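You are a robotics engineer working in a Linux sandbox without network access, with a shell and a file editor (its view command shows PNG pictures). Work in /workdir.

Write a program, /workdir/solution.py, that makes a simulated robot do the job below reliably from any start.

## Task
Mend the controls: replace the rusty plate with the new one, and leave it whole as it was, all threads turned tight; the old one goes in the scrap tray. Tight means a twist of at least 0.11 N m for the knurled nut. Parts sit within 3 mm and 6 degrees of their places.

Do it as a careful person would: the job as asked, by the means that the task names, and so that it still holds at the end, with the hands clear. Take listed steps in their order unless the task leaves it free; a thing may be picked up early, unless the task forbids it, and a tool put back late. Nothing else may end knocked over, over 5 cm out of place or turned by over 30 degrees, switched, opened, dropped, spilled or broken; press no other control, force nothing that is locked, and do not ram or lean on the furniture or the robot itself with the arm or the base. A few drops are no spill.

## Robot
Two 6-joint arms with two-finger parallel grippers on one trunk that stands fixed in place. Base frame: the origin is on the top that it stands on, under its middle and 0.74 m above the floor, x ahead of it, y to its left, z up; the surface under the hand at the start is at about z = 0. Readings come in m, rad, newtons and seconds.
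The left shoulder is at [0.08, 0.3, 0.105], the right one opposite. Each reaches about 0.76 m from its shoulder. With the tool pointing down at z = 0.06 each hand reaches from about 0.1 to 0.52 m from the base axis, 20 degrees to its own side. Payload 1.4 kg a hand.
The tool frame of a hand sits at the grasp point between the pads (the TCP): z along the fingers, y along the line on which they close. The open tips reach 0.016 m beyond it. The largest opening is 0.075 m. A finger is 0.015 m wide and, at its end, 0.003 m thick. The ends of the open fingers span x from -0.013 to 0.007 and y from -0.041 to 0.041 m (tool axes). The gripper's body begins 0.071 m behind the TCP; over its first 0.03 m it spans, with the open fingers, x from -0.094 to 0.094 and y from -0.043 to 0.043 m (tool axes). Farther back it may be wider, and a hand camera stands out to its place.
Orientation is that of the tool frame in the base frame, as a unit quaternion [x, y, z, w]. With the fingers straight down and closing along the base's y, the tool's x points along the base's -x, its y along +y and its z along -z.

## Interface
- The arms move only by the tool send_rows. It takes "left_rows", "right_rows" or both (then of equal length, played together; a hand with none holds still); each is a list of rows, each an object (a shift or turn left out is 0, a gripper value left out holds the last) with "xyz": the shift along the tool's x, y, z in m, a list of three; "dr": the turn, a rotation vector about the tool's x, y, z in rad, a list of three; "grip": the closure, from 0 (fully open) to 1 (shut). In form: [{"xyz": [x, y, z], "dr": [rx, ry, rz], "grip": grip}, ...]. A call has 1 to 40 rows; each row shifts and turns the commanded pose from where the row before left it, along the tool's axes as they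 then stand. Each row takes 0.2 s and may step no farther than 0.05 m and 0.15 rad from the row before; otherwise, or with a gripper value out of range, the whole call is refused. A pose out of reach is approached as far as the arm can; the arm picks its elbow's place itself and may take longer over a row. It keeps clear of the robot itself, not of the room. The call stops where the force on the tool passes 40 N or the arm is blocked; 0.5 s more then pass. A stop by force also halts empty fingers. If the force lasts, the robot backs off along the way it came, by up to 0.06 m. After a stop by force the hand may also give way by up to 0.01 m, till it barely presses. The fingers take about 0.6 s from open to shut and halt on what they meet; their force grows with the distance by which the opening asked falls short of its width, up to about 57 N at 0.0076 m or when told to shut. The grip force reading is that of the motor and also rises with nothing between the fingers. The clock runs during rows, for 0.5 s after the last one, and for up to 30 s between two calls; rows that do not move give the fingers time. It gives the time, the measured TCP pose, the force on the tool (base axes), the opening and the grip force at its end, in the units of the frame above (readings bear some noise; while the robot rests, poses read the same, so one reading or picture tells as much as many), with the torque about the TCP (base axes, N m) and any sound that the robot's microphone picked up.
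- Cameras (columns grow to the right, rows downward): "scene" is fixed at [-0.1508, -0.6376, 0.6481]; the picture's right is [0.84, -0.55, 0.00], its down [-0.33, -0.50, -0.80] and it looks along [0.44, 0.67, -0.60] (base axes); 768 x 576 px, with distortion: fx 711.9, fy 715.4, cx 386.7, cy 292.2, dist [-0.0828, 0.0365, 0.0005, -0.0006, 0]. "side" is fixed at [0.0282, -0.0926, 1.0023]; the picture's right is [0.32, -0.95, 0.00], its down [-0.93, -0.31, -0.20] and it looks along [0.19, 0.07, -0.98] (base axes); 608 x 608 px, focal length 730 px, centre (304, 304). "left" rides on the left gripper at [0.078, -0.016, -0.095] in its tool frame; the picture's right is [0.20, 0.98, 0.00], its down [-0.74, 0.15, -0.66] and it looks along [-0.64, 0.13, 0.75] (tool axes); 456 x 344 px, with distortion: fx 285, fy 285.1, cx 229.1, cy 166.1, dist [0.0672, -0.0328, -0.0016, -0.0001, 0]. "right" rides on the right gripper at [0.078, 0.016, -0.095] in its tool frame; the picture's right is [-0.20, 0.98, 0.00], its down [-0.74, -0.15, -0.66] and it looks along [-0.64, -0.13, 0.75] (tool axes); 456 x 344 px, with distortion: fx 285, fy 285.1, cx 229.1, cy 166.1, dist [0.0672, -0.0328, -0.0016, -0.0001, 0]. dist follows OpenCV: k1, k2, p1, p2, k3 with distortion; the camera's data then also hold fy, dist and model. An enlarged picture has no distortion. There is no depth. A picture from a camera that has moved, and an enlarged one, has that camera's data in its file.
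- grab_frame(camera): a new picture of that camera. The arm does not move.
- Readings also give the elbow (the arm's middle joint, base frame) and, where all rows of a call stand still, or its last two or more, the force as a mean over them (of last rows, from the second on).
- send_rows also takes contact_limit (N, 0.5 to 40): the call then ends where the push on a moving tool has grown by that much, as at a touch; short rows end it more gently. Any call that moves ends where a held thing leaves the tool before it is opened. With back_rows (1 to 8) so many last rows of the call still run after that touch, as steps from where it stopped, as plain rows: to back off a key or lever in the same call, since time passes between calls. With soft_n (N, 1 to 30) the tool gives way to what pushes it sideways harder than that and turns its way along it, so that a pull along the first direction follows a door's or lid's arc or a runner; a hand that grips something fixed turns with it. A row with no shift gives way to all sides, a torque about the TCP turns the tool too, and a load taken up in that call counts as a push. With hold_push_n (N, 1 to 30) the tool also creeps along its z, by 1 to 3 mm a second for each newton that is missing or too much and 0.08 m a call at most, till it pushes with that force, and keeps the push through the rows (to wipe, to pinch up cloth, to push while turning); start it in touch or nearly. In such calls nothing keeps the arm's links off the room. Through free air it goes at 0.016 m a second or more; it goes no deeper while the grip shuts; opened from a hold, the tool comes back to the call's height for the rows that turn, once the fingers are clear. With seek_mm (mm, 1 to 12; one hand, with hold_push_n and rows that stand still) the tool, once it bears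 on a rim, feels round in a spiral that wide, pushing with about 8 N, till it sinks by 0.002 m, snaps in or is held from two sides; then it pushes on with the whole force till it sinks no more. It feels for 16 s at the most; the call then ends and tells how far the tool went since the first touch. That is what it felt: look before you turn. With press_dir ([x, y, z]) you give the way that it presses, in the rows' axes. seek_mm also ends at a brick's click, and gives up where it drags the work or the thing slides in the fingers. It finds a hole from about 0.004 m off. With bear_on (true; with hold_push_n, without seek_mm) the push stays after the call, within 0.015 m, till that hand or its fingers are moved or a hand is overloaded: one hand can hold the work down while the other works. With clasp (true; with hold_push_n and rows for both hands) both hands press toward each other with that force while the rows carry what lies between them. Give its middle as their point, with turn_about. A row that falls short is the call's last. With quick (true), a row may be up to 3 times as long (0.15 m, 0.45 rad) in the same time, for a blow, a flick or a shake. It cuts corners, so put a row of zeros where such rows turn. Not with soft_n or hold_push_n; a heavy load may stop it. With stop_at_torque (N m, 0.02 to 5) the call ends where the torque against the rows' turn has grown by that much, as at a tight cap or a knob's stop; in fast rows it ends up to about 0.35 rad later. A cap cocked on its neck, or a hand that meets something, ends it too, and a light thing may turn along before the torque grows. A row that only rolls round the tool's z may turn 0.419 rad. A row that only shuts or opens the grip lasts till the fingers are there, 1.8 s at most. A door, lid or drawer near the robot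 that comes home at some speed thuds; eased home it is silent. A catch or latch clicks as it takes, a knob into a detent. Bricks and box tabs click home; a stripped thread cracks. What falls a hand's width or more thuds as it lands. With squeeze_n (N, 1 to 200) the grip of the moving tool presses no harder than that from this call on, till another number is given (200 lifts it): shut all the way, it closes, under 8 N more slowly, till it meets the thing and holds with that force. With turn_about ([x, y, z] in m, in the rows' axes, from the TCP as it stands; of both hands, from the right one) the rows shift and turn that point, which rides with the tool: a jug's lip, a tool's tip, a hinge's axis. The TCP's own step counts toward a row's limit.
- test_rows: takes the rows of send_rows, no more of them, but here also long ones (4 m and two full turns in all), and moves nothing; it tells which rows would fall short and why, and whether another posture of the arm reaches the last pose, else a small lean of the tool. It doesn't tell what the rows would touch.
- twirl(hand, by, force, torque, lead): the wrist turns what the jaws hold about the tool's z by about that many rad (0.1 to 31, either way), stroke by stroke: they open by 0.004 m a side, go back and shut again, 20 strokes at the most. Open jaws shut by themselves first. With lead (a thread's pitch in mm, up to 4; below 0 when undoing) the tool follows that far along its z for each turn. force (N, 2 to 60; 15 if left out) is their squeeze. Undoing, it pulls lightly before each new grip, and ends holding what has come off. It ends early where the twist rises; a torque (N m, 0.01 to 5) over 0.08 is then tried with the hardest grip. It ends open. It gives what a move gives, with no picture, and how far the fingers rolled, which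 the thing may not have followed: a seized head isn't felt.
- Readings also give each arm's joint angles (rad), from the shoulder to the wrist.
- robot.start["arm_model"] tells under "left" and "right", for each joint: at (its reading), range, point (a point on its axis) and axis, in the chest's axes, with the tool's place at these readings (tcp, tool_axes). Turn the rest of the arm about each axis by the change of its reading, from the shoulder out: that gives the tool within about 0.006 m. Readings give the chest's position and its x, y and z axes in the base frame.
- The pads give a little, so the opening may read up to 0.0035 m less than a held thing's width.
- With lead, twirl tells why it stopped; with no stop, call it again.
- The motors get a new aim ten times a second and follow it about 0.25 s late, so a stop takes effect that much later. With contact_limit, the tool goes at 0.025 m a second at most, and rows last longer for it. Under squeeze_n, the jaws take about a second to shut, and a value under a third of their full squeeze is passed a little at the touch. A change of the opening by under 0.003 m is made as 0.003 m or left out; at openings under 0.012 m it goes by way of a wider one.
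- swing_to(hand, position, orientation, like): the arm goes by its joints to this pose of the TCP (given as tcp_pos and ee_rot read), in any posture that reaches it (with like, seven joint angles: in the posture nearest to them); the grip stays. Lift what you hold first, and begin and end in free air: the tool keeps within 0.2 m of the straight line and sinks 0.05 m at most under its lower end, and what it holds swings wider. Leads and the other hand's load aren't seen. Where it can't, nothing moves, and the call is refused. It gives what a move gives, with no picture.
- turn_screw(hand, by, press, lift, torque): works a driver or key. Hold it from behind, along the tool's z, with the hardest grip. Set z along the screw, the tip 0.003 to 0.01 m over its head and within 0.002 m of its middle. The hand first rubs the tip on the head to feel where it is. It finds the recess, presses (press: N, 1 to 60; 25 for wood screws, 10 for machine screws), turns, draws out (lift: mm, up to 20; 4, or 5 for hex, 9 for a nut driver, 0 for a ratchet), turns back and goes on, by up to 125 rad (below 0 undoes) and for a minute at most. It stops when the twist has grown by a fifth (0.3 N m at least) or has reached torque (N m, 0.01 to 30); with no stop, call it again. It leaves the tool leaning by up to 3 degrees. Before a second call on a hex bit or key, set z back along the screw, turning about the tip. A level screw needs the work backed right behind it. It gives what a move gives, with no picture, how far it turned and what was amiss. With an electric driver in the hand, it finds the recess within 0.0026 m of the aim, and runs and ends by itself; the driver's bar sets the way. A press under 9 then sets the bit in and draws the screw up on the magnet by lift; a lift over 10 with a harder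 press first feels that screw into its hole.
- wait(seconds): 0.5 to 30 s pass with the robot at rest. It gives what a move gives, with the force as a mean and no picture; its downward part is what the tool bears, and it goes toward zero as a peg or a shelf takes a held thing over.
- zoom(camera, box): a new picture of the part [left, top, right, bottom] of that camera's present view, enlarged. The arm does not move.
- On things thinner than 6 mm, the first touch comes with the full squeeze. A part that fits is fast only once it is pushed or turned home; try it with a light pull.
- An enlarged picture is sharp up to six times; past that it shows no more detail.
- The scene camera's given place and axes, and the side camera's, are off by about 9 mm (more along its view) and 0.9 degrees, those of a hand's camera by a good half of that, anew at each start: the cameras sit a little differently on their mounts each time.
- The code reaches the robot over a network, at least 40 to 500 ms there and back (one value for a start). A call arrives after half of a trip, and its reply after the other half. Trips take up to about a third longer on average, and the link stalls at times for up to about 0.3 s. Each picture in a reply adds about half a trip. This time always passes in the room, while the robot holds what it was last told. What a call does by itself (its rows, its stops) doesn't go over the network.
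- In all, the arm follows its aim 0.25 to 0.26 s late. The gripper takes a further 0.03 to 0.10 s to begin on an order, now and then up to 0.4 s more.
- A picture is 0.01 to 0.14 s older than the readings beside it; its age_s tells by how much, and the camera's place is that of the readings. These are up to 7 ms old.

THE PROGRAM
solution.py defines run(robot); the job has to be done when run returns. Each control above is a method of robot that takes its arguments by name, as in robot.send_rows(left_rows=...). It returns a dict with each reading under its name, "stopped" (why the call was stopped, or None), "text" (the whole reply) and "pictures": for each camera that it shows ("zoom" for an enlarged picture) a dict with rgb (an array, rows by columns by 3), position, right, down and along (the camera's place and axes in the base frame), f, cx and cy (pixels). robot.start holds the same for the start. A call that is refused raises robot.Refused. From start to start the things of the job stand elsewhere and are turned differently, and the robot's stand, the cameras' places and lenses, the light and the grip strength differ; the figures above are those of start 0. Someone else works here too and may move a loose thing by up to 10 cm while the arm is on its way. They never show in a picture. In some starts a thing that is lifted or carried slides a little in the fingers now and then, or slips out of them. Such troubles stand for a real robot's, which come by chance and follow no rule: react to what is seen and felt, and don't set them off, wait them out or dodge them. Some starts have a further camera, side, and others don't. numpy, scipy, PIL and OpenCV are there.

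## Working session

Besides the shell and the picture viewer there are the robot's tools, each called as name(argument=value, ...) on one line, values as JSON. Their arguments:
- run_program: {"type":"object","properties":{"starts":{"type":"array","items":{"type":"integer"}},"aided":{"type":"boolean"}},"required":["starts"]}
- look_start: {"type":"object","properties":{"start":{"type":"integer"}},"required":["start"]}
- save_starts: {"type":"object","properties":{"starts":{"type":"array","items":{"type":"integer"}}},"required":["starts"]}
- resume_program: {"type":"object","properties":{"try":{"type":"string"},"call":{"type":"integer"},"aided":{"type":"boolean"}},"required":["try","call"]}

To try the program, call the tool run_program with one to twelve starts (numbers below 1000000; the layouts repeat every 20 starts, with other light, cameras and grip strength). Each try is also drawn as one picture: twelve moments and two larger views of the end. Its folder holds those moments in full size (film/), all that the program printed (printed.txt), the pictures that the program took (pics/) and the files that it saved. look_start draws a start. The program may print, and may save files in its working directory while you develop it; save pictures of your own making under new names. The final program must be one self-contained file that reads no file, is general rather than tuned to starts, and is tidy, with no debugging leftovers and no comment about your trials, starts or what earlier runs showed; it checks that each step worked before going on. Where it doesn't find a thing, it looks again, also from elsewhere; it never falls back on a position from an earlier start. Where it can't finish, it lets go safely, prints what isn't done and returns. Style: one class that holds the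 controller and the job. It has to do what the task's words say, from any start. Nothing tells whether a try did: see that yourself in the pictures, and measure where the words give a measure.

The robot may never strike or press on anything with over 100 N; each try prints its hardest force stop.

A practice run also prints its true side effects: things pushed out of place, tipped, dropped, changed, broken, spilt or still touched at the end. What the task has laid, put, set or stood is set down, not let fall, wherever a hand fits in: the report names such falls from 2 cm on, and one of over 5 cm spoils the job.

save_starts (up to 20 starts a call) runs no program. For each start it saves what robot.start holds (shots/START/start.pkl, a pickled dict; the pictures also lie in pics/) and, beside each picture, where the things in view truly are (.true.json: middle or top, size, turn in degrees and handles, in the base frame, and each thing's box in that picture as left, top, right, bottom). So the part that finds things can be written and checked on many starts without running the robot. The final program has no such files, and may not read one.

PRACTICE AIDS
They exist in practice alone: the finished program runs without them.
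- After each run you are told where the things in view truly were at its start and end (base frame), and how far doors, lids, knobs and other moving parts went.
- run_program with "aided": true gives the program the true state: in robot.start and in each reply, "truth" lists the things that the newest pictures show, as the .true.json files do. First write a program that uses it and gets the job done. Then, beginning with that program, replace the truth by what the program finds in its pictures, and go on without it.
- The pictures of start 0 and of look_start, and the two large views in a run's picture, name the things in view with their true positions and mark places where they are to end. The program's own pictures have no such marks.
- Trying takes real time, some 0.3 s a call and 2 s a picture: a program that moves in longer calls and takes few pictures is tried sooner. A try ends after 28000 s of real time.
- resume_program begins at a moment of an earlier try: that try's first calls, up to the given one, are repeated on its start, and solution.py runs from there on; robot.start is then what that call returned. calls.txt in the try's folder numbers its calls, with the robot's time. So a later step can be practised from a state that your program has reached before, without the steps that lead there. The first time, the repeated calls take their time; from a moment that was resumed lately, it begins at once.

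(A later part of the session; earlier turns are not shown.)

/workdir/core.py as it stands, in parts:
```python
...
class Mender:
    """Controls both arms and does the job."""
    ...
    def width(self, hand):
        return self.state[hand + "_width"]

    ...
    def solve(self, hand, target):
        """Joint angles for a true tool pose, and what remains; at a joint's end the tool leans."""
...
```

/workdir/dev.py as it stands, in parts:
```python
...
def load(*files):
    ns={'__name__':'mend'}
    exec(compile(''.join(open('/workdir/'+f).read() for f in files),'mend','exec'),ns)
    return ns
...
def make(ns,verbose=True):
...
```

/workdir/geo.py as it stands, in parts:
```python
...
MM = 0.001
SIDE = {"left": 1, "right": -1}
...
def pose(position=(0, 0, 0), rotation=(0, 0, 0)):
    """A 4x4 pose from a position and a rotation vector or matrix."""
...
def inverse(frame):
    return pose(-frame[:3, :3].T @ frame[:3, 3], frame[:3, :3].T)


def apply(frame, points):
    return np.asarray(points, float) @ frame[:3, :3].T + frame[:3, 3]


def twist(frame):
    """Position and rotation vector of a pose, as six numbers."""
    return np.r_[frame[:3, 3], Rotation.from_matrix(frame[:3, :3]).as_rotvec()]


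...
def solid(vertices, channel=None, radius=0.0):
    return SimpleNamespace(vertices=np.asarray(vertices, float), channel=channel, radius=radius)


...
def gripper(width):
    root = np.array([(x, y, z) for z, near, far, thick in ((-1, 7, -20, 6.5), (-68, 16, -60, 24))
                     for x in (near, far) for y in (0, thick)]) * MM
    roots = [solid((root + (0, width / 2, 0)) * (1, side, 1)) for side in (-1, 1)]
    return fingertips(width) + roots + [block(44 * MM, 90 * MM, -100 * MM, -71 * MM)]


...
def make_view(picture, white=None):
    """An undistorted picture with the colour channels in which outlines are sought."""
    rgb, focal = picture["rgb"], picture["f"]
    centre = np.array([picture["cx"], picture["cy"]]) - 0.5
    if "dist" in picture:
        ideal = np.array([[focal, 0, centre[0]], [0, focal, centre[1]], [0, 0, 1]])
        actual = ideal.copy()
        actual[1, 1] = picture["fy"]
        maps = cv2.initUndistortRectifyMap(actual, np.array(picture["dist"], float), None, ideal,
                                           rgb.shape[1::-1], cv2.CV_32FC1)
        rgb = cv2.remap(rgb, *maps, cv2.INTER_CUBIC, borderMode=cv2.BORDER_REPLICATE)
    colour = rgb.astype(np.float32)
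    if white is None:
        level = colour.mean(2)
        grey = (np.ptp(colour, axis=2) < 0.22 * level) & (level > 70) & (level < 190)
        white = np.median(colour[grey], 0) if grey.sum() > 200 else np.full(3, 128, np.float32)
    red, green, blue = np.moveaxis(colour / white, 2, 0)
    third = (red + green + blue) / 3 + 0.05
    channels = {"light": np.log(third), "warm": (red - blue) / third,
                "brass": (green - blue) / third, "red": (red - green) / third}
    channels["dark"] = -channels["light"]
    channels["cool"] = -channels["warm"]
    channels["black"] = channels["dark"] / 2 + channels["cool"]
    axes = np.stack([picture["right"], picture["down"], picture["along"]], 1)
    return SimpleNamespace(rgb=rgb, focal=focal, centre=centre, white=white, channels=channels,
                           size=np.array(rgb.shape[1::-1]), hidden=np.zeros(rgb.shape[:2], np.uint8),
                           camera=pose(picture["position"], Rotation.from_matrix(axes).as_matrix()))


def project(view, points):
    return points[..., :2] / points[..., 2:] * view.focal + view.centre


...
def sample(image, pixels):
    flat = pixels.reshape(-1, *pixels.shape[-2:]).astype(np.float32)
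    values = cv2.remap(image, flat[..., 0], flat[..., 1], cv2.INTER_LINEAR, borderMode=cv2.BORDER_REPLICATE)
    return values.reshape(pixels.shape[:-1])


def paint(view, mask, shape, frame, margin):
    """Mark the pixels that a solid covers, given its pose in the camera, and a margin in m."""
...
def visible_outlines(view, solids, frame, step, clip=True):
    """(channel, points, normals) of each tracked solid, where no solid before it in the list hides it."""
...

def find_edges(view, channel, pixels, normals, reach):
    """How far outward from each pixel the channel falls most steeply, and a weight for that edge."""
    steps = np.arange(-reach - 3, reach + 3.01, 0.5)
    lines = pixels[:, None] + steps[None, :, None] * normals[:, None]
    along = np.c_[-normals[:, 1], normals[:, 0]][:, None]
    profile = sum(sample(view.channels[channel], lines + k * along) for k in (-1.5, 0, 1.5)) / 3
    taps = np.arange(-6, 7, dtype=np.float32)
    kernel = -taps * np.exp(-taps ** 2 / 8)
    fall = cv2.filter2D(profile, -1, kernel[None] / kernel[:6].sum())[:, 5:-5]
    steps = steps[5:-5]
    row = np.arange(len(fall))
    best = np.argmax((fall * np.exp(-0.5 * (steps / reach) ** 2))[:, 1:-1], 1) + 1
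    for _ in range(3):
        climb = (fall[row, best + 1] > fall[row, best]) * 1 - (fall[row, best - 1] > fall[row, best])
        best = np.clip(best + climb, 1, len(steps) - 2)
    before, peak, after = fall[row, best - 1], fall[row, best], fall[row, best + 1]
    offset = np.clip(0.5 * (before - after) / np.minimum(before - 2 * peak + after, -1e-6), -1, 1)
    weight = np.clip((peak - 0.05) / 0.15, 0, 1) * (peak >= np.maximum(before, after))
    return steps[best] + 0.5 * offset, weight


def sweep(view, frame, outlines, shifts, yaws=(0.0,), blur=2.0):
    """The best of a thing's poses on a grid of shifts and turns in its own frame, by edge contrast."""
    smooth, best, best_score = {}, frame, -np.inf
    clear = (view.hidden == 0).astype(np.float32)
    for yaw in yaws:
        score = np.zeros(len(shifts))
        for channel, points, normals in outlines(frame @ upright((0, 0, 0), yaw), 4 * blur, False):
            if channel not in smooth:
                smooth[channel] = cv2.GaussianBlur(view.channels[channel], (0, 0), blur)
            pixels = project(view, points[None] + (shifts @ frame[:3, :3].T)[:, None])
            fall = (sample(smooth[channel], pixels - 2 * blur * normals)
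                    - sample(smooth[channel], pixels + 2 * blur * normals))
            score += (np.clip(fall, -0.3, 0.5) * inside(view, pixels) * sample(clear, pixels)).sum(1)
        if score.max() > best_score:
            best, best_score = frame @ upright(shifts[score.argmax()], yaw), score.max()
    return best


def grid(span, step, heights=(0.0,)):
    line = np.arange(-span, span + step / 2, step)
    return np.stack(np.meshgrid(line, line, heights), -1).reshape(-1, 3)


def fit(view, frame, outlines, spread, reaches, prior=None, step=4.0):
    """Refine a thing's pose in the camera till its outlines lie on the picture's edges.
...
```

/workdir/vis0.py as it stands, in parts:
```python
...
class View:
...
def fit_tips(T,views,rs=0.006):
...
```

View /workdir/v/a.png

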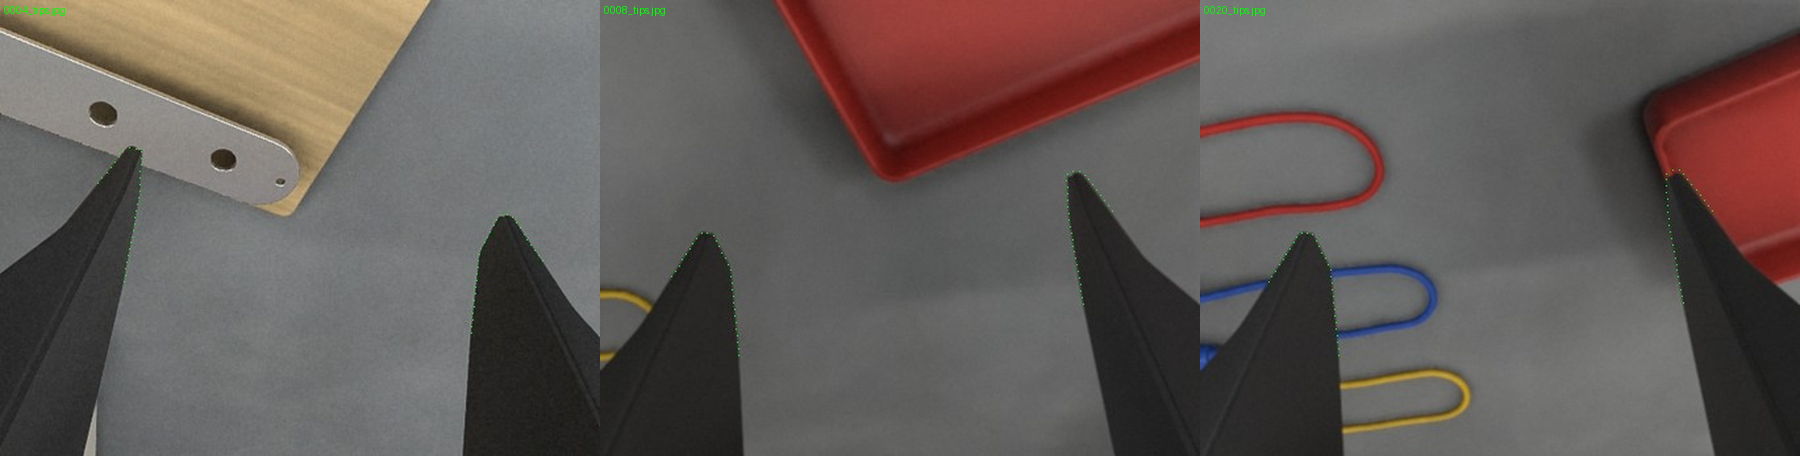

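```bash
cd /workdir; python3 - <<'EOF'
s=open('geo.py').read()
a=s.index('def find_edges');b=s.index('def sweep')
s=s[:a]+'''def find_edges(view, channel, pixels, normals, reach):
    """How far outward from each pixel the channel falls most steeply, and a weight for that edge."""
    steps = np.arange(-reach - 3.5, reach + 3.51, 0.5)
    lines = pixels[:, None] + steps[None, :, None] * normals[:, None]
    along = np.c_[-normals[:, 1], normals[:, 0]][:, None]
    taps = np.arange(-6, 7, dtype=np.float32)
    kernel = -taps * np.exp(-taps ** 2 / 8)

    def fall_of(image):
        profile = sum(sample(image, lines + k * along) for k in (-1.5, 0, 1.5)) / 3
        return cv2.filter2D(profile, -1, kernel[None] / kernel[:6].sum())[:, 4:-4]

    steps, row = steps[4:-4], np.arange(len(pixels))
    fall = fall_of(view.channels[channel])
    best = np.argmax((fall * np.exp(-0.5 * (steps / reach) ** 2))[:, 1:-1], 1) + 1
    strength = fall[row, best]
    # The channels are ratios, which shift a blurred edge; the plain colours place it truly.
    colours = fall_of(view.colour)
    fall = (colours * colours[row, best][:, None]).sum(2)
    for _ in range(3):
        climb = (fall[row, best + 1] > fall[row, best]) * 1 - (fall[row, best - 1] > fall[row, best])
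        best = np.clip(best + climb, 1, len(steps) - 2)
    before, peak, after = fall[row, best - 1], fall[row, best], fall[row, best + 1]
    offset = np.clip(0.5 * (before - after) / np.minimum(before - 2 * peak + after, -1e-9), -1, 1)
    weight = np.clip((strength - 0.05) / 0.15, 0, 1) * (peak >= np.maximum(before, after))
    return steps[best] + 0.5 * offset, weight


'''+s[b:]
s=s.replace("return values.reshape(pixels.shape[:-1])","return values.reshape(pixels.shape[:-1] + image.shape[2:])")
s=s.replace("SimpleNamespace(rgb=rgb, focal","SimpleNamespace(rgb=rgb, colour=colour, focal")
open('geo.py','w').write(s)
EOF
cat > shapefit.py <<'EOF'
import numpy as np, pickle, cv2, dev, glob
from scipy.spatial import cKDTree
ns=dev.load('geo.py','core.py');globals().update({k:v for k,v in ns.items() if not k.startswith('__')})
def shapefit(items,make,G,fixed=(),iters=6,reach=3,damp=1.0):
    """items: dicts with view, frame, spread, prior; make(G,item)->outlines; G in mm"""
    G=dict(G);keys=[k for k in G if k not in fixed]
    for it in range(iters):
        H=np.zeros((len(keys),)*2);b=np.zeros(len(keys));sh=[];rms=[]
        for d in items:
            v=d['view'];f=fit(v,d['frame'],make(G,d),d['spread'],(reach+2,reach,2),d.get('prior'),d.get('step',4));d['frame']=f.frame;d['found']=f;sh.append(f.share)
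            if f.share<d.get('min',0.6): continue
            gr=make(G,d)(f.frame,d.get('step',4),True)
            E=[find_edges(v,c,project(v,P),n,reach) for c,P,n in gr];off=np.concatenate([e[0] for e in E]);w=np.concatenate([e[1] for e in E])/(1+(off/(reach/3))**2)
            P=np.concatenate([g[1] for g in gr]);n=np.concatenate([g[2] for g in gr]);u=project(v,P);rms.append(np.median(np.abs(off)))
            pull=np.c_[n,-(n*P[:,:2]).sum(1)/P[:,2]]*v.focal/P[:,2:]@f.frame[:3,:3];J=np.c_[pull,np.cross(apply(inverse(f.frame),P),pull)]
            cols=[]
            for k in keys:
                g2=dict(G);g2[k]+=0.1;g=make(g2,d)(f.frame,0.7,True);U=project(v,np.concatenate([x[1] for x in g]));N=np.concatenate([x[2] for x in g])
                dist,i=cKDTree(U).query(u);c=((U[i]-u)*N[i]).sum(1)/0.1;w=w*(dist<2);cols.append(c)
            Jg=np.stack(cols,1);S=np.diag(1/np.square(d['spread']));e=twist(inverse(d['prior'])@f.frame) if d.get('prior') is not None else np.zeros(6)
            A=J.T@(w[:,None]*J)+S;B=J.T@(w[:,None]*Jg);H+=Jg.T@(w[:,None]*Jg)-B.T@np.linalg.solve(A,B);b+=Jg.T@(w*off)-B.T@np.linalg.solve(A,J.T@(w*off)-S@e)
        x=np.clip(np.linalg.solve(H+damp*np.eye(len(keys)),b),-1,1)
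        for k,dx in zip(keys,x): G[k]+=dx
        if it in(0,iters-2,iters-1): print('share %.2f min %.2f med|r| %.2f'%(np.median(sh),min(sh),np.mean(rms)),{k:round(float(x),2) for k,x in G.items()})
    return G
def tool(r,h): return pose(r[h+'_tcp_pos'],Rotation.from_quat(r[h+'_ee_rot']).as_matrix())
def overlay(v,frame,outl,k=1.3,gamma=1):
    im=cv2.resize((255*(v.rgb/255.)**gamma).astype(np.uint8),None,fx=k,fy=k,interpolation=cv2.INTER_CUBIC)
    if outl:
      for c,P,n in outl(frame,5,True):
        for u in project(v,P): cv2.circle(im,tuple(((u+.5)*k-.5).round().astype(int)),1,(0,255,0),-1)
    return im
def tile(ims,out='v/a.png',cols=3):
    h=max(i.shape[0] for i in ims);w=max(i.shape[1] for i in ims);rows=-(-len(ims)//cols)
    W=np.zeros((h*rows,w*cols,3),np.uint8)
    for k,i in enumerate(ims): W[k//cols*h:k//cols*h+i.shape[0],k%cols*w:k%cols*w+i.shape[1]]=i
    cv2.imwrite(out,W[...,::-1])
def looked(path):
    """rebuild the Mender and its view from a logged look"""
    d=pickle.load(open(path,'rb'));m=Mender.__new__(Mender);m.__dict__.update(d['st']);h=d['hand'];p=dict(d['pic']);p['rgb']=cv2.imdecode(p['rgb'],1)
    v=make_view(p,m.white[h]);v.camera=m.tool(h)@m.mount[h]
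    for s in gripper(m.width(h)): paint(v,v.hidden,s,inverse(m.mount[h]),1.2*MM)
    m.dtruth=d['truth'];return m,h,v
EOF
cat > t8.py <<'EOF'
from shapefit import *
import vis0
def mk(G,d):
    tip=np.array([(G['xa0'],G['t0'],G['zo']),(G['xa0'],G['tm'],16),(G['xb0'],G['t0'],16),(G['xp'],G['y0'],G['zp']),(G['xb0'],G['y0'],G['zp']),(G['xa1'],G['y1'],-2),(G['xb1'],G['y1'],-2),(G['xa1'],G['t1'],-2)])*MM
    S=[solid((tip+(0,d['w']/2,0))*(1,s,1),'dark') for s in(-1,1)];view=d['view']
    def outlines(frame,step,clip):
        groups=visible_outlines(view,S,frame,step,clip);ends=[apply(inverse(frame),p)[:,2]>MM for _,p,_ in groups]
        return [(a,p[e],n[e]) for (a,p,n),e in zip(groups,ends) if e.any()]
    return outlines
G=dict(xa0=6.6,t0=2.9,zo=15.2,tm=1.9,xb0=-4.2,xp=6.2,y0=0,zp=15.5,xa1=6.5,y1=0,xb1=-19.9,t1=6.1)
items=[]
for s in (0,5,7,15):
    start,log=pickle.load(open(f'runs/004_start{s}/log.pkl','rb'))
    for h in SIDE:
        L=[(r,p) for tag,r,p in log if tag==h+' fingers' and r[h+'_width']>0.01]
        T0=inverse(make_view(L[0][1]).camera)@tool(L[0][0],h);T,q=vis0.fit_tips(T0,[(vis0.View(p),r[h+'_width']) for r,p in L])
        for r,p in L: items.append(dict(view=make_view(p),frame=T,prior=T,w=r[h+'_width'],spread=[.02]*3+[.004]*3,step=2,key=(s,h)))
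G=shapefit(items,mk,G,fixed=('xa0',),iters=6,damp=5)
for d in items: print(d['key'],d['w'],'%.2f'%d['found'].share,inverse(d['frame'])[:3,3]*1e3,twist(inverse(d['prior'])@d['frame'])[:3]*1e3,np.degrees(twist(inverse(d['prior'])@d['frame'])[3:]))
for f in sorted(glob.glob('runs/005_start5/lk/*.pkl'))[1::2]:
    m,h,v=looked(f);v.hidden[:]=0;d=dict(view=v,w=m.width(h));o=mk(G,d);nom=inverse(m.mount[h]);shifts = grid(12 * MM, 0.8 * MM, np.arange(-18, 19, 3) * MM) @ nom[:3, :3]
    for sp in(.003,.006):
        f=fit(v,sweep(v,nom,o,shifts,blur=1.5),o,[.02]*3+[sp]*3,(6,4,3,2,2),nom,2);print(h,sp,f.share,twist(inverse(nom)@f.frame)[:3]*1e3,np.degrees(twist(inverse(nom)@f.frame)[3:]))
EOF
time python3 t8.py
```

```text
share 0.96 min 0.53 med|r| 0.09 {'xa0': 6.6, 't0': 2.95, 'zo': 15.18, 'tm': 1.93, 'xb0': -4.19, 'xp': 6.16, 'y0': -0.02, 'zp': 15.46, 'xa1': 6.44, 'y1': -0.0, 'xb1': -20.1, 't1': 6.14}
share 0.99 min 0.49 med|r| 0.08 {'xa0': 6.6, 't0': 2.94, 'zo': 14.95, 'tm': 2.0, 'xb0': -4.13, 'xp': 6.19, 'y0': -0.08, 'zp': 15.4, 'xa1': 6.46, 'y1': -0.05, 'xb1': -20.1, 't1': 6.06}
share 0.99 min 0.49 med|r| 0.08 {'xa0': 6.6, 't0': 2.95, 'zo': 14.9, 'tm': 2.01, 'xb0': -4.14, 'xp': 6.2, 'y0': -0.09, 'zp': 15.4, 'xa1': 6.46, 'y1': -0.06, 'xb1': -20.1, 't1': 6.05}
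(0, 'left') 0.075 1.00 [ 83.65 -17.61 -93.9 ] [ 0.12  0.03 -0.13] [0.11 0.   0.03]
(0, 'left') 0.05 1.00 [ 83.6  -17.62 -93.68] [ 0.2  -0.   -0.32] [0.11 0.02 0.06]
(0, 'left') 0.03 1.00 [ 83.56 -17.38 -93.66] [ 0.25 -0.06 -0.35] [0.03 0.03 0.02]
(0, 'left') 0.016 1.00 [ 83.41 -17.08 -93.76] [ 0.32 -0.07 -0.39] [-0.12 -0.04 -0.01]
(0, 'right') 0.075 0.85 [ 77.78  18.08 -92.14] [ 0.07 -0.   -0.09] [-0.12  0.02 -0.01]
(0, 'right') 0.05 0.80 [ 77.73  18.1  -91.94] [ 0.14  0.02 -0.27] [-0.15  0.02 -0.  ]
(0, 'right') 0.03 1.00 [ 77.6   17.87 -91.89] [ 0.27  0.06 -0.35] [-0.06  0.02  0.03]
(0, 'right') 0.016 1.00 [ 77.51  17.53 -92.16] [ 0.24  0.05 -0.26] [ 0.12 -0.07  0.08]
(5, 'left') 0.075 0.95 [ 75.7  -20.63 -92.39] [ 0.07 -0.03 -0.18] [ 0.02 -0.01  0.01]
(5, 'left') 0.0501 0.96 [ 75.74 -20.92 -92.31] [ 0.08  0.01 -0.16] [0.16 0.03 0.03]
(5, 'left') 0.03 0.99 [ 75.46 -20.63 -92.26] [ 0.26 -0.08 -0.34] [ 0.02 -0.03  0.05]
(5, 'left') 0.0159 0.98 [ 75.22 -20.23 -91.93] [ 0.49 -0.14 -0.75] [-0.11 -0.06 -0.05]
(5, 'right') 0.075 0.89 [ 80.96  20.32 -90.43] [ 0.04  0.   -0.07] [-0.16  0.04 -0.01]
(5, 'right') 0.0501 0.87 [ 81.02  20.35 -90.34] [ 0.01  0.01 -0.11] [-0.21  0.05  0.02]
(5, 'right') 0.03 1.00 [ 80.81  20.01 -90.33] [ 0.21  0.05 -0.2 ] [-0.04  0.04  0.05]
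(5, 'right') 0.0159 1.00 [ 80.34  19.48 -89.95] [ 0.6   0.16 -0.75] [ 0.14 -0.03  0.14]
(7, 'left') 0.0749 1.00 [ 76.51 -11.37 -88.11] [ 0.13  0.04 -0.06] [ 0.07 -0.06  0.  ]
(7, 'left') 0.0499 1.00 [ 76.4  -11.44 -87.83] [ 0.22  0.02 -0.34] [ 0.09 -0.06  0.05]
(7, 'left') 0.03 1.00 [ 76.47 -11.36 -87.83] [ 0.2  -0.02 -0.31] [ 0.09 -0.03  0.02]
(7, 'left') 0.016 0.98 [ 76.36 -10.98 -87.61] [ 0.36 -0.06 -0.52] [-0.04 -0.01 -0.08]
(7, 'right') 0.0749 1.00 [ 78.18  14.98 -89.6 ] [ 0.22 -0.01 -0.02] [-0.04 -0.05 -0.01]
(7, 'right') 0.0499 0.86 [ 78.14  14.89 -89.28] [ 0.31  0.05 -0.29] [-0.01 -0.01 -0.02]
(7, 'right') 0.03 0.49 [ 78.22  14.65 -89.  ] [ 0.25  0.11 -0.59] [-0.02 -0.02  0.12]
(7, 'right') 0.016 0.71 [ 78.49  14.8  -89.21] [-0.01 -0.01 -0.36] [ 0.03 -0.01  0.04]
(15, 'left') 0.075 0.95 [ 72.88 -16.21 -97.16] [ 0.05  0.03 -0.02] [0.09 0.05 0.01]
(15, 'left') 0.0499 0.97 [ 72.64 -16.34 -96.73] [ 0.24  0.   -0.46] [0.16 0.03 0.05]
(15, 'left') 0.0299 0.98 [ 72.52 -16.16 -96.42] [ 0.41 -0.08 -0.74] [0.13 0.05 0.01]
(15, 'left') 0.0161 1.00 [ 72.89 -15.96 -97.73] [-0.16  0.05  0.36] [-0.08 -0.06  0.02]
(15, 'right') 0.075 1.00 [ 77.01  14.37 -90.11] [ 0.06 -0.01  0.01] [-0.05  0.   -0.01]
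(15, 'right') 0.0499 1.00 [ 76.82  14.43 -89.73] [ 0.23  0.03 -0.37] [-0.08  0.   -0.05]
(15, 'right') 0.0299 0.75 [ 76.74  14.28 -89.14] [ 0.47  0.09 -0.83] [-0.09  0.09  0.02]
(15, 'right') 0.0161 1.00 [ 77.16  14.01 -90.5 ] [-0.15 -0.03  0.3 ] [ 0.16 -0.04  0.03]
left 0.003 1.0 [ 1.97  3.84 -2.52] [-0.15  0.01  0.22]
left 0.006 1.0 [ 2.03  3.9  -2.53] [-0.11  0.02  0.41]
right 0.003 0.8278145695364238 [-2.22 -3.05 -3.79] [-0.14 -0.02  0.15]
right 0.006 1.0 [-2.43 -3.13 -4.08] [-0.57  0.    0.36]
right 0.003 0.8211920529801324 [-2.22 -3.06 -3.78] [-0.13 -0.02  0.14]
right 0.006 1.0 [-2.43 -3.11 -4.08] [-0.53  0.    0.39]
right 0.003 0.7748344370860927 [-2.22 -3.08 -3.72] [-0.1  -0.02  0.11]
right 0.006 0.9668874172185431 [-2.41 -3.09 -4.1 ] [-0.5   0.01  0.42]
right 0.003 0.7086092715231788 [-2.23 -3.1  -3.63] [-0.07 -0.03  0.08]
right 0.006 0.8874172185430463 [-2.46 -3.14 -4.05] [-0.55 -0.02  0.4 ]
real	0m10.654s
user	0m10.076s
sys	0m0.867s
```

```bash
cd /workdir && ls && cat geo.py
```

```text
__pycache__
core.py
dev.py
fit1.pkl
fit2.pkl
geo.py
he.pkl
lib0.py
mont.py
pics
runs
shapefit.py
shots
solution.py
start0
t1.py
t2.py
t3.py
t4.py
t5.py
t6.py
t7.py
t8.py
v
vis0.py
"""Replace the rusty control plate: knobs and nuts off, plates swapped, nuts and knobs on again."""
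from types import SimpleNamespace

import cv2
import numpy as np
from scipy.spatial.transform import Rotation

MM = 0.001
SIDE = {"left": 1, "right": -1}
JOINTS = [0, 1, 3, 4, 5, 6]      # the readings that belong to joints which move
OPEN = 75 * MM
TIP = 16 * MM                    # from the TCP to the ends of the fingers

# The jig's frame lies on the table under the middle post, with y along the row of posts.
POSTS = (48 * MM, 0.0, -48 * MM)
PLATE_SEAT = 42 * MM
NUT_SEAT = 44 * MM
KNOB_SEAT = 52 * MM
SHAFT_TOP = 63 * MM


# ---------------------------------------------------------------- poses

def pose(position=(0, 0, 0), rotation=(0, 0, 0)):
    """A 4x4 pose from a position and a rotation vector or matrix."""
    result = np.eye(4)
    rotation = np.asarray(rotation, float)
    result[:3, :3] = rotation if rotation.ndim == 2 else cv2.Rodrigues(rotation)[0]
    result[:3, 3] = position
    return result


def inverse(frame):
    return pose(-frame[:3, :3].T @ frame[:3, 3], frame[:3, :3].T)


def apply(frame, points):
    return np.asarray(points, float) @ frame[:3, :3].T + frame[:3, 3]


def twist(frame):
    """Position and rotation vector of a pose, as six numbers."""
    return np.r_[frame[:3, 3], Rotation.from_matrix(frame[:3, :3]).as_rotvec()]


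def gap(start, end):
    """Shift and turn from one pose to another, in the axes that both are given in."""
    turn = Rotation.from_matrix(end[:3, :3] @ start[:3, :3].T).as_rotvec()
    return np.r_[end[:3, 3] - start[:3, 3], turn]


def heading(frame):
    """Turn about the vertical, read from the y axis, for an upright thing or a lowered tool."""
    return float(np.arctan2(-frame[0, 1], frame[1, 1]))


def upright(position, yaw=0.0):
    return pose(position, (0, 0, yaw))


def pointing_down(position, yaw):
    return upright(position, yaw) @ pose(rotation=(0, np.pi, 0))


def raised(frame, height):
    return pose((0, 0, height)) @ frame


def wrap(angle, period=2 * np.pi):
    return (angle + period / 2) % period - period / 2


# ---------------------------------------------------------------- shapes
# A solid is the convex hull of its vertices, grown by a radius. Its channel names the picture
# channel that is higher inside its outline than outside; without one it only hides other solids.

def solid(vertices, channel=None, radius=0.0):
    return SimpleNamespace(vertices=np.asarray(vertices, float), channel=channel, radius=radius)


def block(size_x, size_y, foot, top, channel=None, radius=0.0):
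    x, y = size_x / 2 - radius, size_y / 2 - radius
    corners = [(i * x, j * y, z) for i in (-1, 1) for j in (-1, 1) for z in (foot + radius, top - radius)]
    return solid(corners, channel, radius)


def turned(profile, channel=None, centres=((0, 0),)):
    """A round solid from (radius, height) pairs in mm; with more centres, the hull of all."""
    angle = np.linspace(0, 2 * np.pi, 32, endpoint=False)
    rings = [np.c_[x + r * np.cos(angle), y + r * np.sin(angle), np.full(32, z)]
             for x, y in centres for r, z in profile]
    return solid(np.concatenate(rings) * MM, channel)


def placed(shape, frame, tracked=True):
    return solid(apply(frame, shape.vertices), shape.channel if tracked else None, shape.radius)


def fingertips(width):
    tip = np.array([(6.6, 2.9, 15.2), (6.6, 1.9, 16), (-4.2, 2.9, 16), (6.2, 0, 15.5), (-4.2, 0, 15.5),
                    (6.5, 0, -2), (-19.9, 0, -2), (6.5, 6.1, -2)]) * MM
    return [solid((tip + (0, width / 2, 0)) * (1, side, 1), "dark") for side in (-1, 1)]


def gripper(width):
    root = np.array([(x, y, z) for z, near, far, thick in ((-1, 7, -20, 6.5), (-68, 16, -60, 24))
                     for x in (near, far) for y in (0, thick)]) * MM
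    roots = [solid((root + (0, width / 2, 0)) * (1, side, 1)) for side in (-1, 1)]
    return fingertips(width) + roots + [block(44 * MM, 90 * MM, -100 * MM, -71 * MM)]


JIG_BASE = block(90 * MM, 200 * MM, 0, 12 * MM, "dark", 2.5 * MM)
JIG_BLOCK = block(64 * MM, 160 * MM, 12 * MM, 26 * MM, "warm", 2 * MM)
JIG_WIRING = placed(block(16 * MM, 116 * MM, 28 * MM, 40 * MM), pose((21 * MM, 0, 0)))
POT = turned([(12, 26), (12, 42)])
POST = turned([(5, 42), (5, 52), (3, 63)])
PLATE = turned([(17, 0), (17, 2)], "cool", [(0, -63), (0, 63)])
NUT = turned([(8, 0), (8, 6)], "brass")
KNOB = turned([(9.2, 0), (9.2, 13.5), (6, 17.2), (0.5, 19)], "black")


# ---------------------------------------------------------------- pictures

def make_view(picture, white=None):
    """An undistorted picture with the colour channels in which outlines are sought."""
    rgb, focal = picture["rgb"], picture["f"]
    centre = np.array([picture["cx"], picture["cy"]]) - 0.5
    if "dist" in picture:
        ideal = np.array([[focal, 0, centre[0]], [0, focal, centre[1]], [0, 0, 1]])
        actual = ideal.copy()
        actual[1, 1] = picture["fy"]
        maps = cv2.initUndistortRectifyMap(actual, np.array(picture["dist"], float), None, ideal,
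                                           rgb.shape[1::-1], cv2.CV_32FC1)
        rgb = cv2.remap(rgb, *maps, cv2.INTER_CUBIC, borderMode=cv2.BORDER_REPLICATE)
    colour = rgb.astype(np.float32)
    if white is None:
        level = colour.mean(2)
        grey = (np.ptp(colour, axis=2) < 0.22 * level) & (level > 70) & (level < 190)
        white = np.median(colour[grey], 0) if grey.sum() > 200 else np.full(3, 128, np.float32)
    red, green, blue = np.moveaxis(colour / white, 2, 0)
    third = (red + green + blue) / 3 + 0.05
    channels = {"light": np.log(third), "warm": (red - blue) / third,
                "brass": (green - blue) / third, "red": (red - green) / third}
    channels["dark"] = -channels["light"]
    channels["cool"] = -channels["warm"]
    channels["black"] = channels["dark"] / 2 + channels["cool"]
    axes = np.stack([picture["right"], picture["down"], picture["along"]], 1)
    return SimpleNamespace(rgb=rgb, colour=colour, focal=focal, centre=centre, white=white, channels=channels,
                           size=np.array(rgb.shape[1::-1]), hidden=np.zeros(rgb.shape[:2], np.uint8),
                           camera=pose(picture["position"], Rotation.from_matrix(axes).as_matrix()))


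def project(view, points):
    return points[..., :2] / points[..., 2:] * view.focal + view.centre


def inside(view, pixels, margin=4):
    return ((pixels > margin) & (pixels < view.size - 1 - margin)).all(-1)


def sample(image, pixels):
    flat = pixels.reshape(-1, *pixels.shape[-2:]).astype(np.float32)
    values = cv2.remap(image, flat[..., 0], flat[..., 1], cv2.INTER_LINEAR, borderMode=cv2.BORDER_REPLICATE)
    return values.reshape(pixels.shape[:-1] + image.shape[2:])


def paint(view, mask, shape, frame, margin):
    """Mark the pixels that a solid covers, given its pose in the camera, and a margin in m."""
    points = apply(frame, shape.vertices)
    if points[:, 2].max() < 0.01:
        return
    points[:, 2] = np.maximum(points[:, 2], 0.004)
    pixels = np.clip(project(view, points), -8000, 8000).astype(np.float32)
    hull = cv2.convexHull(pixels).round().astype(np.int32)
    border = (margin + shape.radius) * view.focal / max(points[:, 2].max(), 0.1)
    cv2.fillConvexPoly(mask, hull, 1)
    cv2.polylines(mask, [hull], True, 1, int(2 * border + 1))


def outline(view, shape, frame, step):
    """Points along a solid's outline, in the camera's frame, and their outward normals in the picture."""
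    points = apply(frame, shape.vertices)
    if points[:, 2].min() < 0.01:
        return np.zeros((0, 3)), np.zeros((0, 2))
    pixels = project(view, points)
    first = cv2.convexHull(pixels.astype(np.float32), returnPoints=False)[:, 0]
    second = np.roll(first, -1)
    sides = pixels[second] - pixels[first]
    lengths = np.linalg.norm(sides, axis=1)
    run = np.r_[0, np.cumsum(lengths)]
    stations = np.arange(step / 2, run[-1], step)
    side = np.searchsorted(run, stations) - 1
    share = ((stations - run[side]) / lengths[side])[:, None]
    start, end = points[first[side]], points[second[side]]
    share = share * start[:, 2:] / (share * start[:, 2:] + (1 - share) * end[:, 2:])
    found = start + share * (end - start)
    normals = np.c_[sides[side, 1], -sides[side, 0]] / lengths[side, None]
    outward = np.c_[normals, -(normals * found[:, :2]).sum(1) / found[:, 2]]
    return found + shape.radius * outward / np.linalg.norm(outward, axis=1)[:, None], normals


def visible_outlines(view, solids, frame, step, clip=True):
    """(channel, points, normals) of each tracked solid, where no solid before it in the list hides it."""
    mask = view.hidden.copy() if clip else np.zeros_like(view.hidden)
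    result = []
    for shape in solids:
        if shape.channel:
            points, normals = outline(view, shape, frame, step)
            pixels = project(view, points)
            shown = inside(view, pixels)
            keep = shown.copy() if clip else np.ones(len(points), bool)
            columns, rows = pixels[shown].round().astype(int).T
            keep[shown] = mask[rows, columns] == 0
            if keep.any():
                result.append((shape.channel, points[keep], normals[keep]))
        paint(view, mask, shape, frame, 0.8 * MM)
    return result


def find_edges(view, channel, pixels, normals, reach):
    """How far outward from each pixel the channel falls most steeply, and a weight for that edge."""
    steps = np.arange(-reach - 3.5, reach + 3.51, 0.5)
    lines = pixels[:, None] + steps[None, :, None] * normals[:, None]
    along = np.c_[-normals[:, 1], normals[:, 0]][:, None]
    taps = np.arange(-6, 7, dtype=np.float32)
    kernel = -taps * np.exp(-taps ** 2 / 8)

    def fall_of(image):
        profile = sum(sample(image, lines + k * along) for k in (-1.5, 0, 1.5)) / 3
        return cv2.filter2D(profile, -1, kernel[None] / kernel[:6].sum())[:, 4:-4]

    steps, row = steps[4:-4], np.arange(len(pixels))
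    fall = fall_of(view.channels[channel])
    best = np.argmax((fall * np.exp(-0.5 * (steps / reach) ** 2))[:, 1:-1], 1) + 1
    strength = fall[row, best]
    # The channels are ratios, which shift a blurred edge; the plain colours place it truly.
    colours = fall_of(view.colour)
    fall = (colours * colours[row, best][:, None]).sum(2)
    for _ in range(3):
        climb = (fall[row, best + 1] > fall[row, best]) * 1 - (fall[row, best - 1] > fall[row, best])
        best = np.clip(best + climb, 1, len(steps) - 2)
    before, peak, after = fall[row, best - 1], fall[row, best], fall[row, best + 1]
    offset = np.clip(0.5 * (before - after) / np.minimum(before - 2 * peak + after, -1e-9), -1, 1)
    weight = np.clip((strength - 0.05) / 0.15, 0, 1) * (peak >= np.maximum(before, after))
    return steps[best] + 0.5 * offset, weight


def sweep(view, frame, outlines, shifts, yaws=(0.0,), blur=2.0):
    """The best of a thing's poses on a grid of shifts and turns in its own frame, by edge contrast."""
    smooth, best, best_score = {}, frame, -np.inf
    clear = (view.hidden == 0).astype(np.float32)
    for yaw in yaws:
        score = np.zeros(len(shifts))
        for channel, points, normals in outlines(frame @ upright((0, 0, 0), yaw), 4 * blur, False):
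            if channel not in smooth:
                smooth[channel] = cv2.GaussianBlur(view.channels[channel], (0, 0), blur)
            pixels = project(view, points[None] + (shifts @ frame[:3, :3].T)[:, None])
            fall = (sample(smooth[channel], pixels - 2 * blur * normals)
                    - sample(smooth[channel], pixels + 2 * blur * normals))
            score += (np.clip(fall, -0.3, 0.5) * inside(view, pixels) * sample(clear, pixels)).sum(1)
        if score.max() > best_score:
            best, best_score = frame @ upright(shifts[score.argmax()], yaw), score.max()
    return best


def grid(span, step, heights=(0.0,)):
    line = np.arange(-span, span + step / 2, step)
    return np.stack(np.meshgrid(line, line, heights), -1).reshape(-1, 3)


def fit(view, frame, outlines, spread, reaches, prior=None, step=4.0):
    """Refine a thing's pose in the camera till its outlines lie on the picture's edges.

    spread gives how far the pose may stray from the prior: three shifts and three turns in the
    thing's own frame. The result tells the share of outline points that found their edge, their
    number, and how sure each of the six values is.
    """
    prior = frame if prior is None else prior
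    stiffness = np.diag(1 / np.square(spread))
    result = SimpleNamespace(frame=frame, share=0.0, count=0, sigma=np.asarray(spread, float))
    for reach in reaches:
        groups = outlines(result.frame, step, True)
        if not groups:
            return SimpleNamespace(frame=frame, share=0.0, count=0, sigma=np.asarray(spread, float))
        edges = [find_edges(view, channel, project(view, points), normals, reach)
                 for channel, points, normals in groups]
        offsets, weights = (np.concatenate(part) for part in zip(*edges))
        points, normals = (np.concatenate(part) for part in list(zip(*groups))[1:])
        pull = np.c_[normals, -(normals * points[:, :2]).sum(1) / points[:, 2]] * view.focal / points[:, 2:]
        pull = pull @ result.frame[:3, :3]
        jacobian = np.c_[pull, np.cross(apply(inverse(result.frame), points), pull)]
        strayed = twist(inverse(prior) @ result.frame)
        change = np.zeros(6)
        for round_ in range(6):
            scale = max(0.5, reach / 3 * 0.7 ** round_)
            robust = weights / (1 + ((offsets - jacobian @ change) / scale) ** 2) ** 2
            information = jacobian.T @ (robust[:, None] * jacobian) + stiffness
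            change = np.linalg.solve(information, jacobian.T @ (robust * offsets) - stiffness @ strayed)
        good = (np.abs(offsets - jacobian @ change) < 1.2) & (weights > 0.3)
        result = SimpleNamespace(frame=result.frame @ pose(change[:3], change[3:]), share=good.mean(),
                                 count=int(good.sum()), sigma=np.sqrt(np.diag(np.linalg.inv(information))))
    return result


def outlines_of(view, solids):
    return lambda frame, step, clip: visible_outlines(view, solids, frame, step, clip)


def patches(view, mask, height):
    """Patches of a pixel mask as rectangles on the level plane at a height, the largest first."""
    mask = cv2.morphologyEx((mask & (view.hidden == 0)).astype(np.uint8), cv2.MORPH_OPEN, np.ones((2, 2)))
    mask = cv2.morphologyEx(mask, cv2.MORPH_CLOSE, np.ones((5, 5)))
    border = cv2.dilate(view.hidden, np.ones((7, 7)))
    result = []
    for contour in cv2.findContours(mask, cv2.RETR_EXTERNAL, cv2.CHAIN_APPROX_NONE)[0]:
        pixels = contour[:, 0]
        rays = np.c_[(pixels - view.centre) / view.focal, np.ones(len(pixels))] @ view.camera[:3, :3].T
        if len(pixels) < 12 or rays[:, 2].max() > -0.15:
            continue
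        eye = view.camera[:3, 3]
        flat = (eye + rays * ((height - eye[2]) / rays[:, 2:]))[:, :2].astype(np.float32)
        middle, sides, angle = cv2.minAreaRect(flat)
        yaw = np.radians(angle) + (np.pi / 2 if sides[0] > sides[1] else 0)
        cut = not inside(view, pixels, 2).all() or border[pixels[:, 1], pixels[:, 0]].any()
        result.append(SimpleNamespace(middle=np.array(middle), length=max(sides), width=min(sides), cut=cut,
                                      yaw=wrap(yaw, np.pi), area=cv2.contourArea(flat)))
    return sorted(result, key=lambda patch: -patch.area)


def coloured(view, kind):
    """The pixels whose colour, against that of the table, is the colour of a kind of thing."""
    light, warm, brass, red = (cv2.GaussianBlur(view.channels[name], (0, 0), 1.0)
                               for name in ("light", "warm", "brass", "red"))
    if kind == "jig":
        return (warm > 0.25) & (red > 0.15) & (red < 0.8) & (red > 0.9 * brass) & (light < 0.1)
    if kind == "tray":
        return (red > 0.6) & (brass < 0.2 * red)
    if kind == "board":
        return (brass > 0.2) & (red < brass) & (light > -0.2)
    if kind == "nut":
        return (brass > 0.5) & (red < 1.1 * brass)
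    return (light < -0.6) & (np.abs(warm) < 0.25)
```

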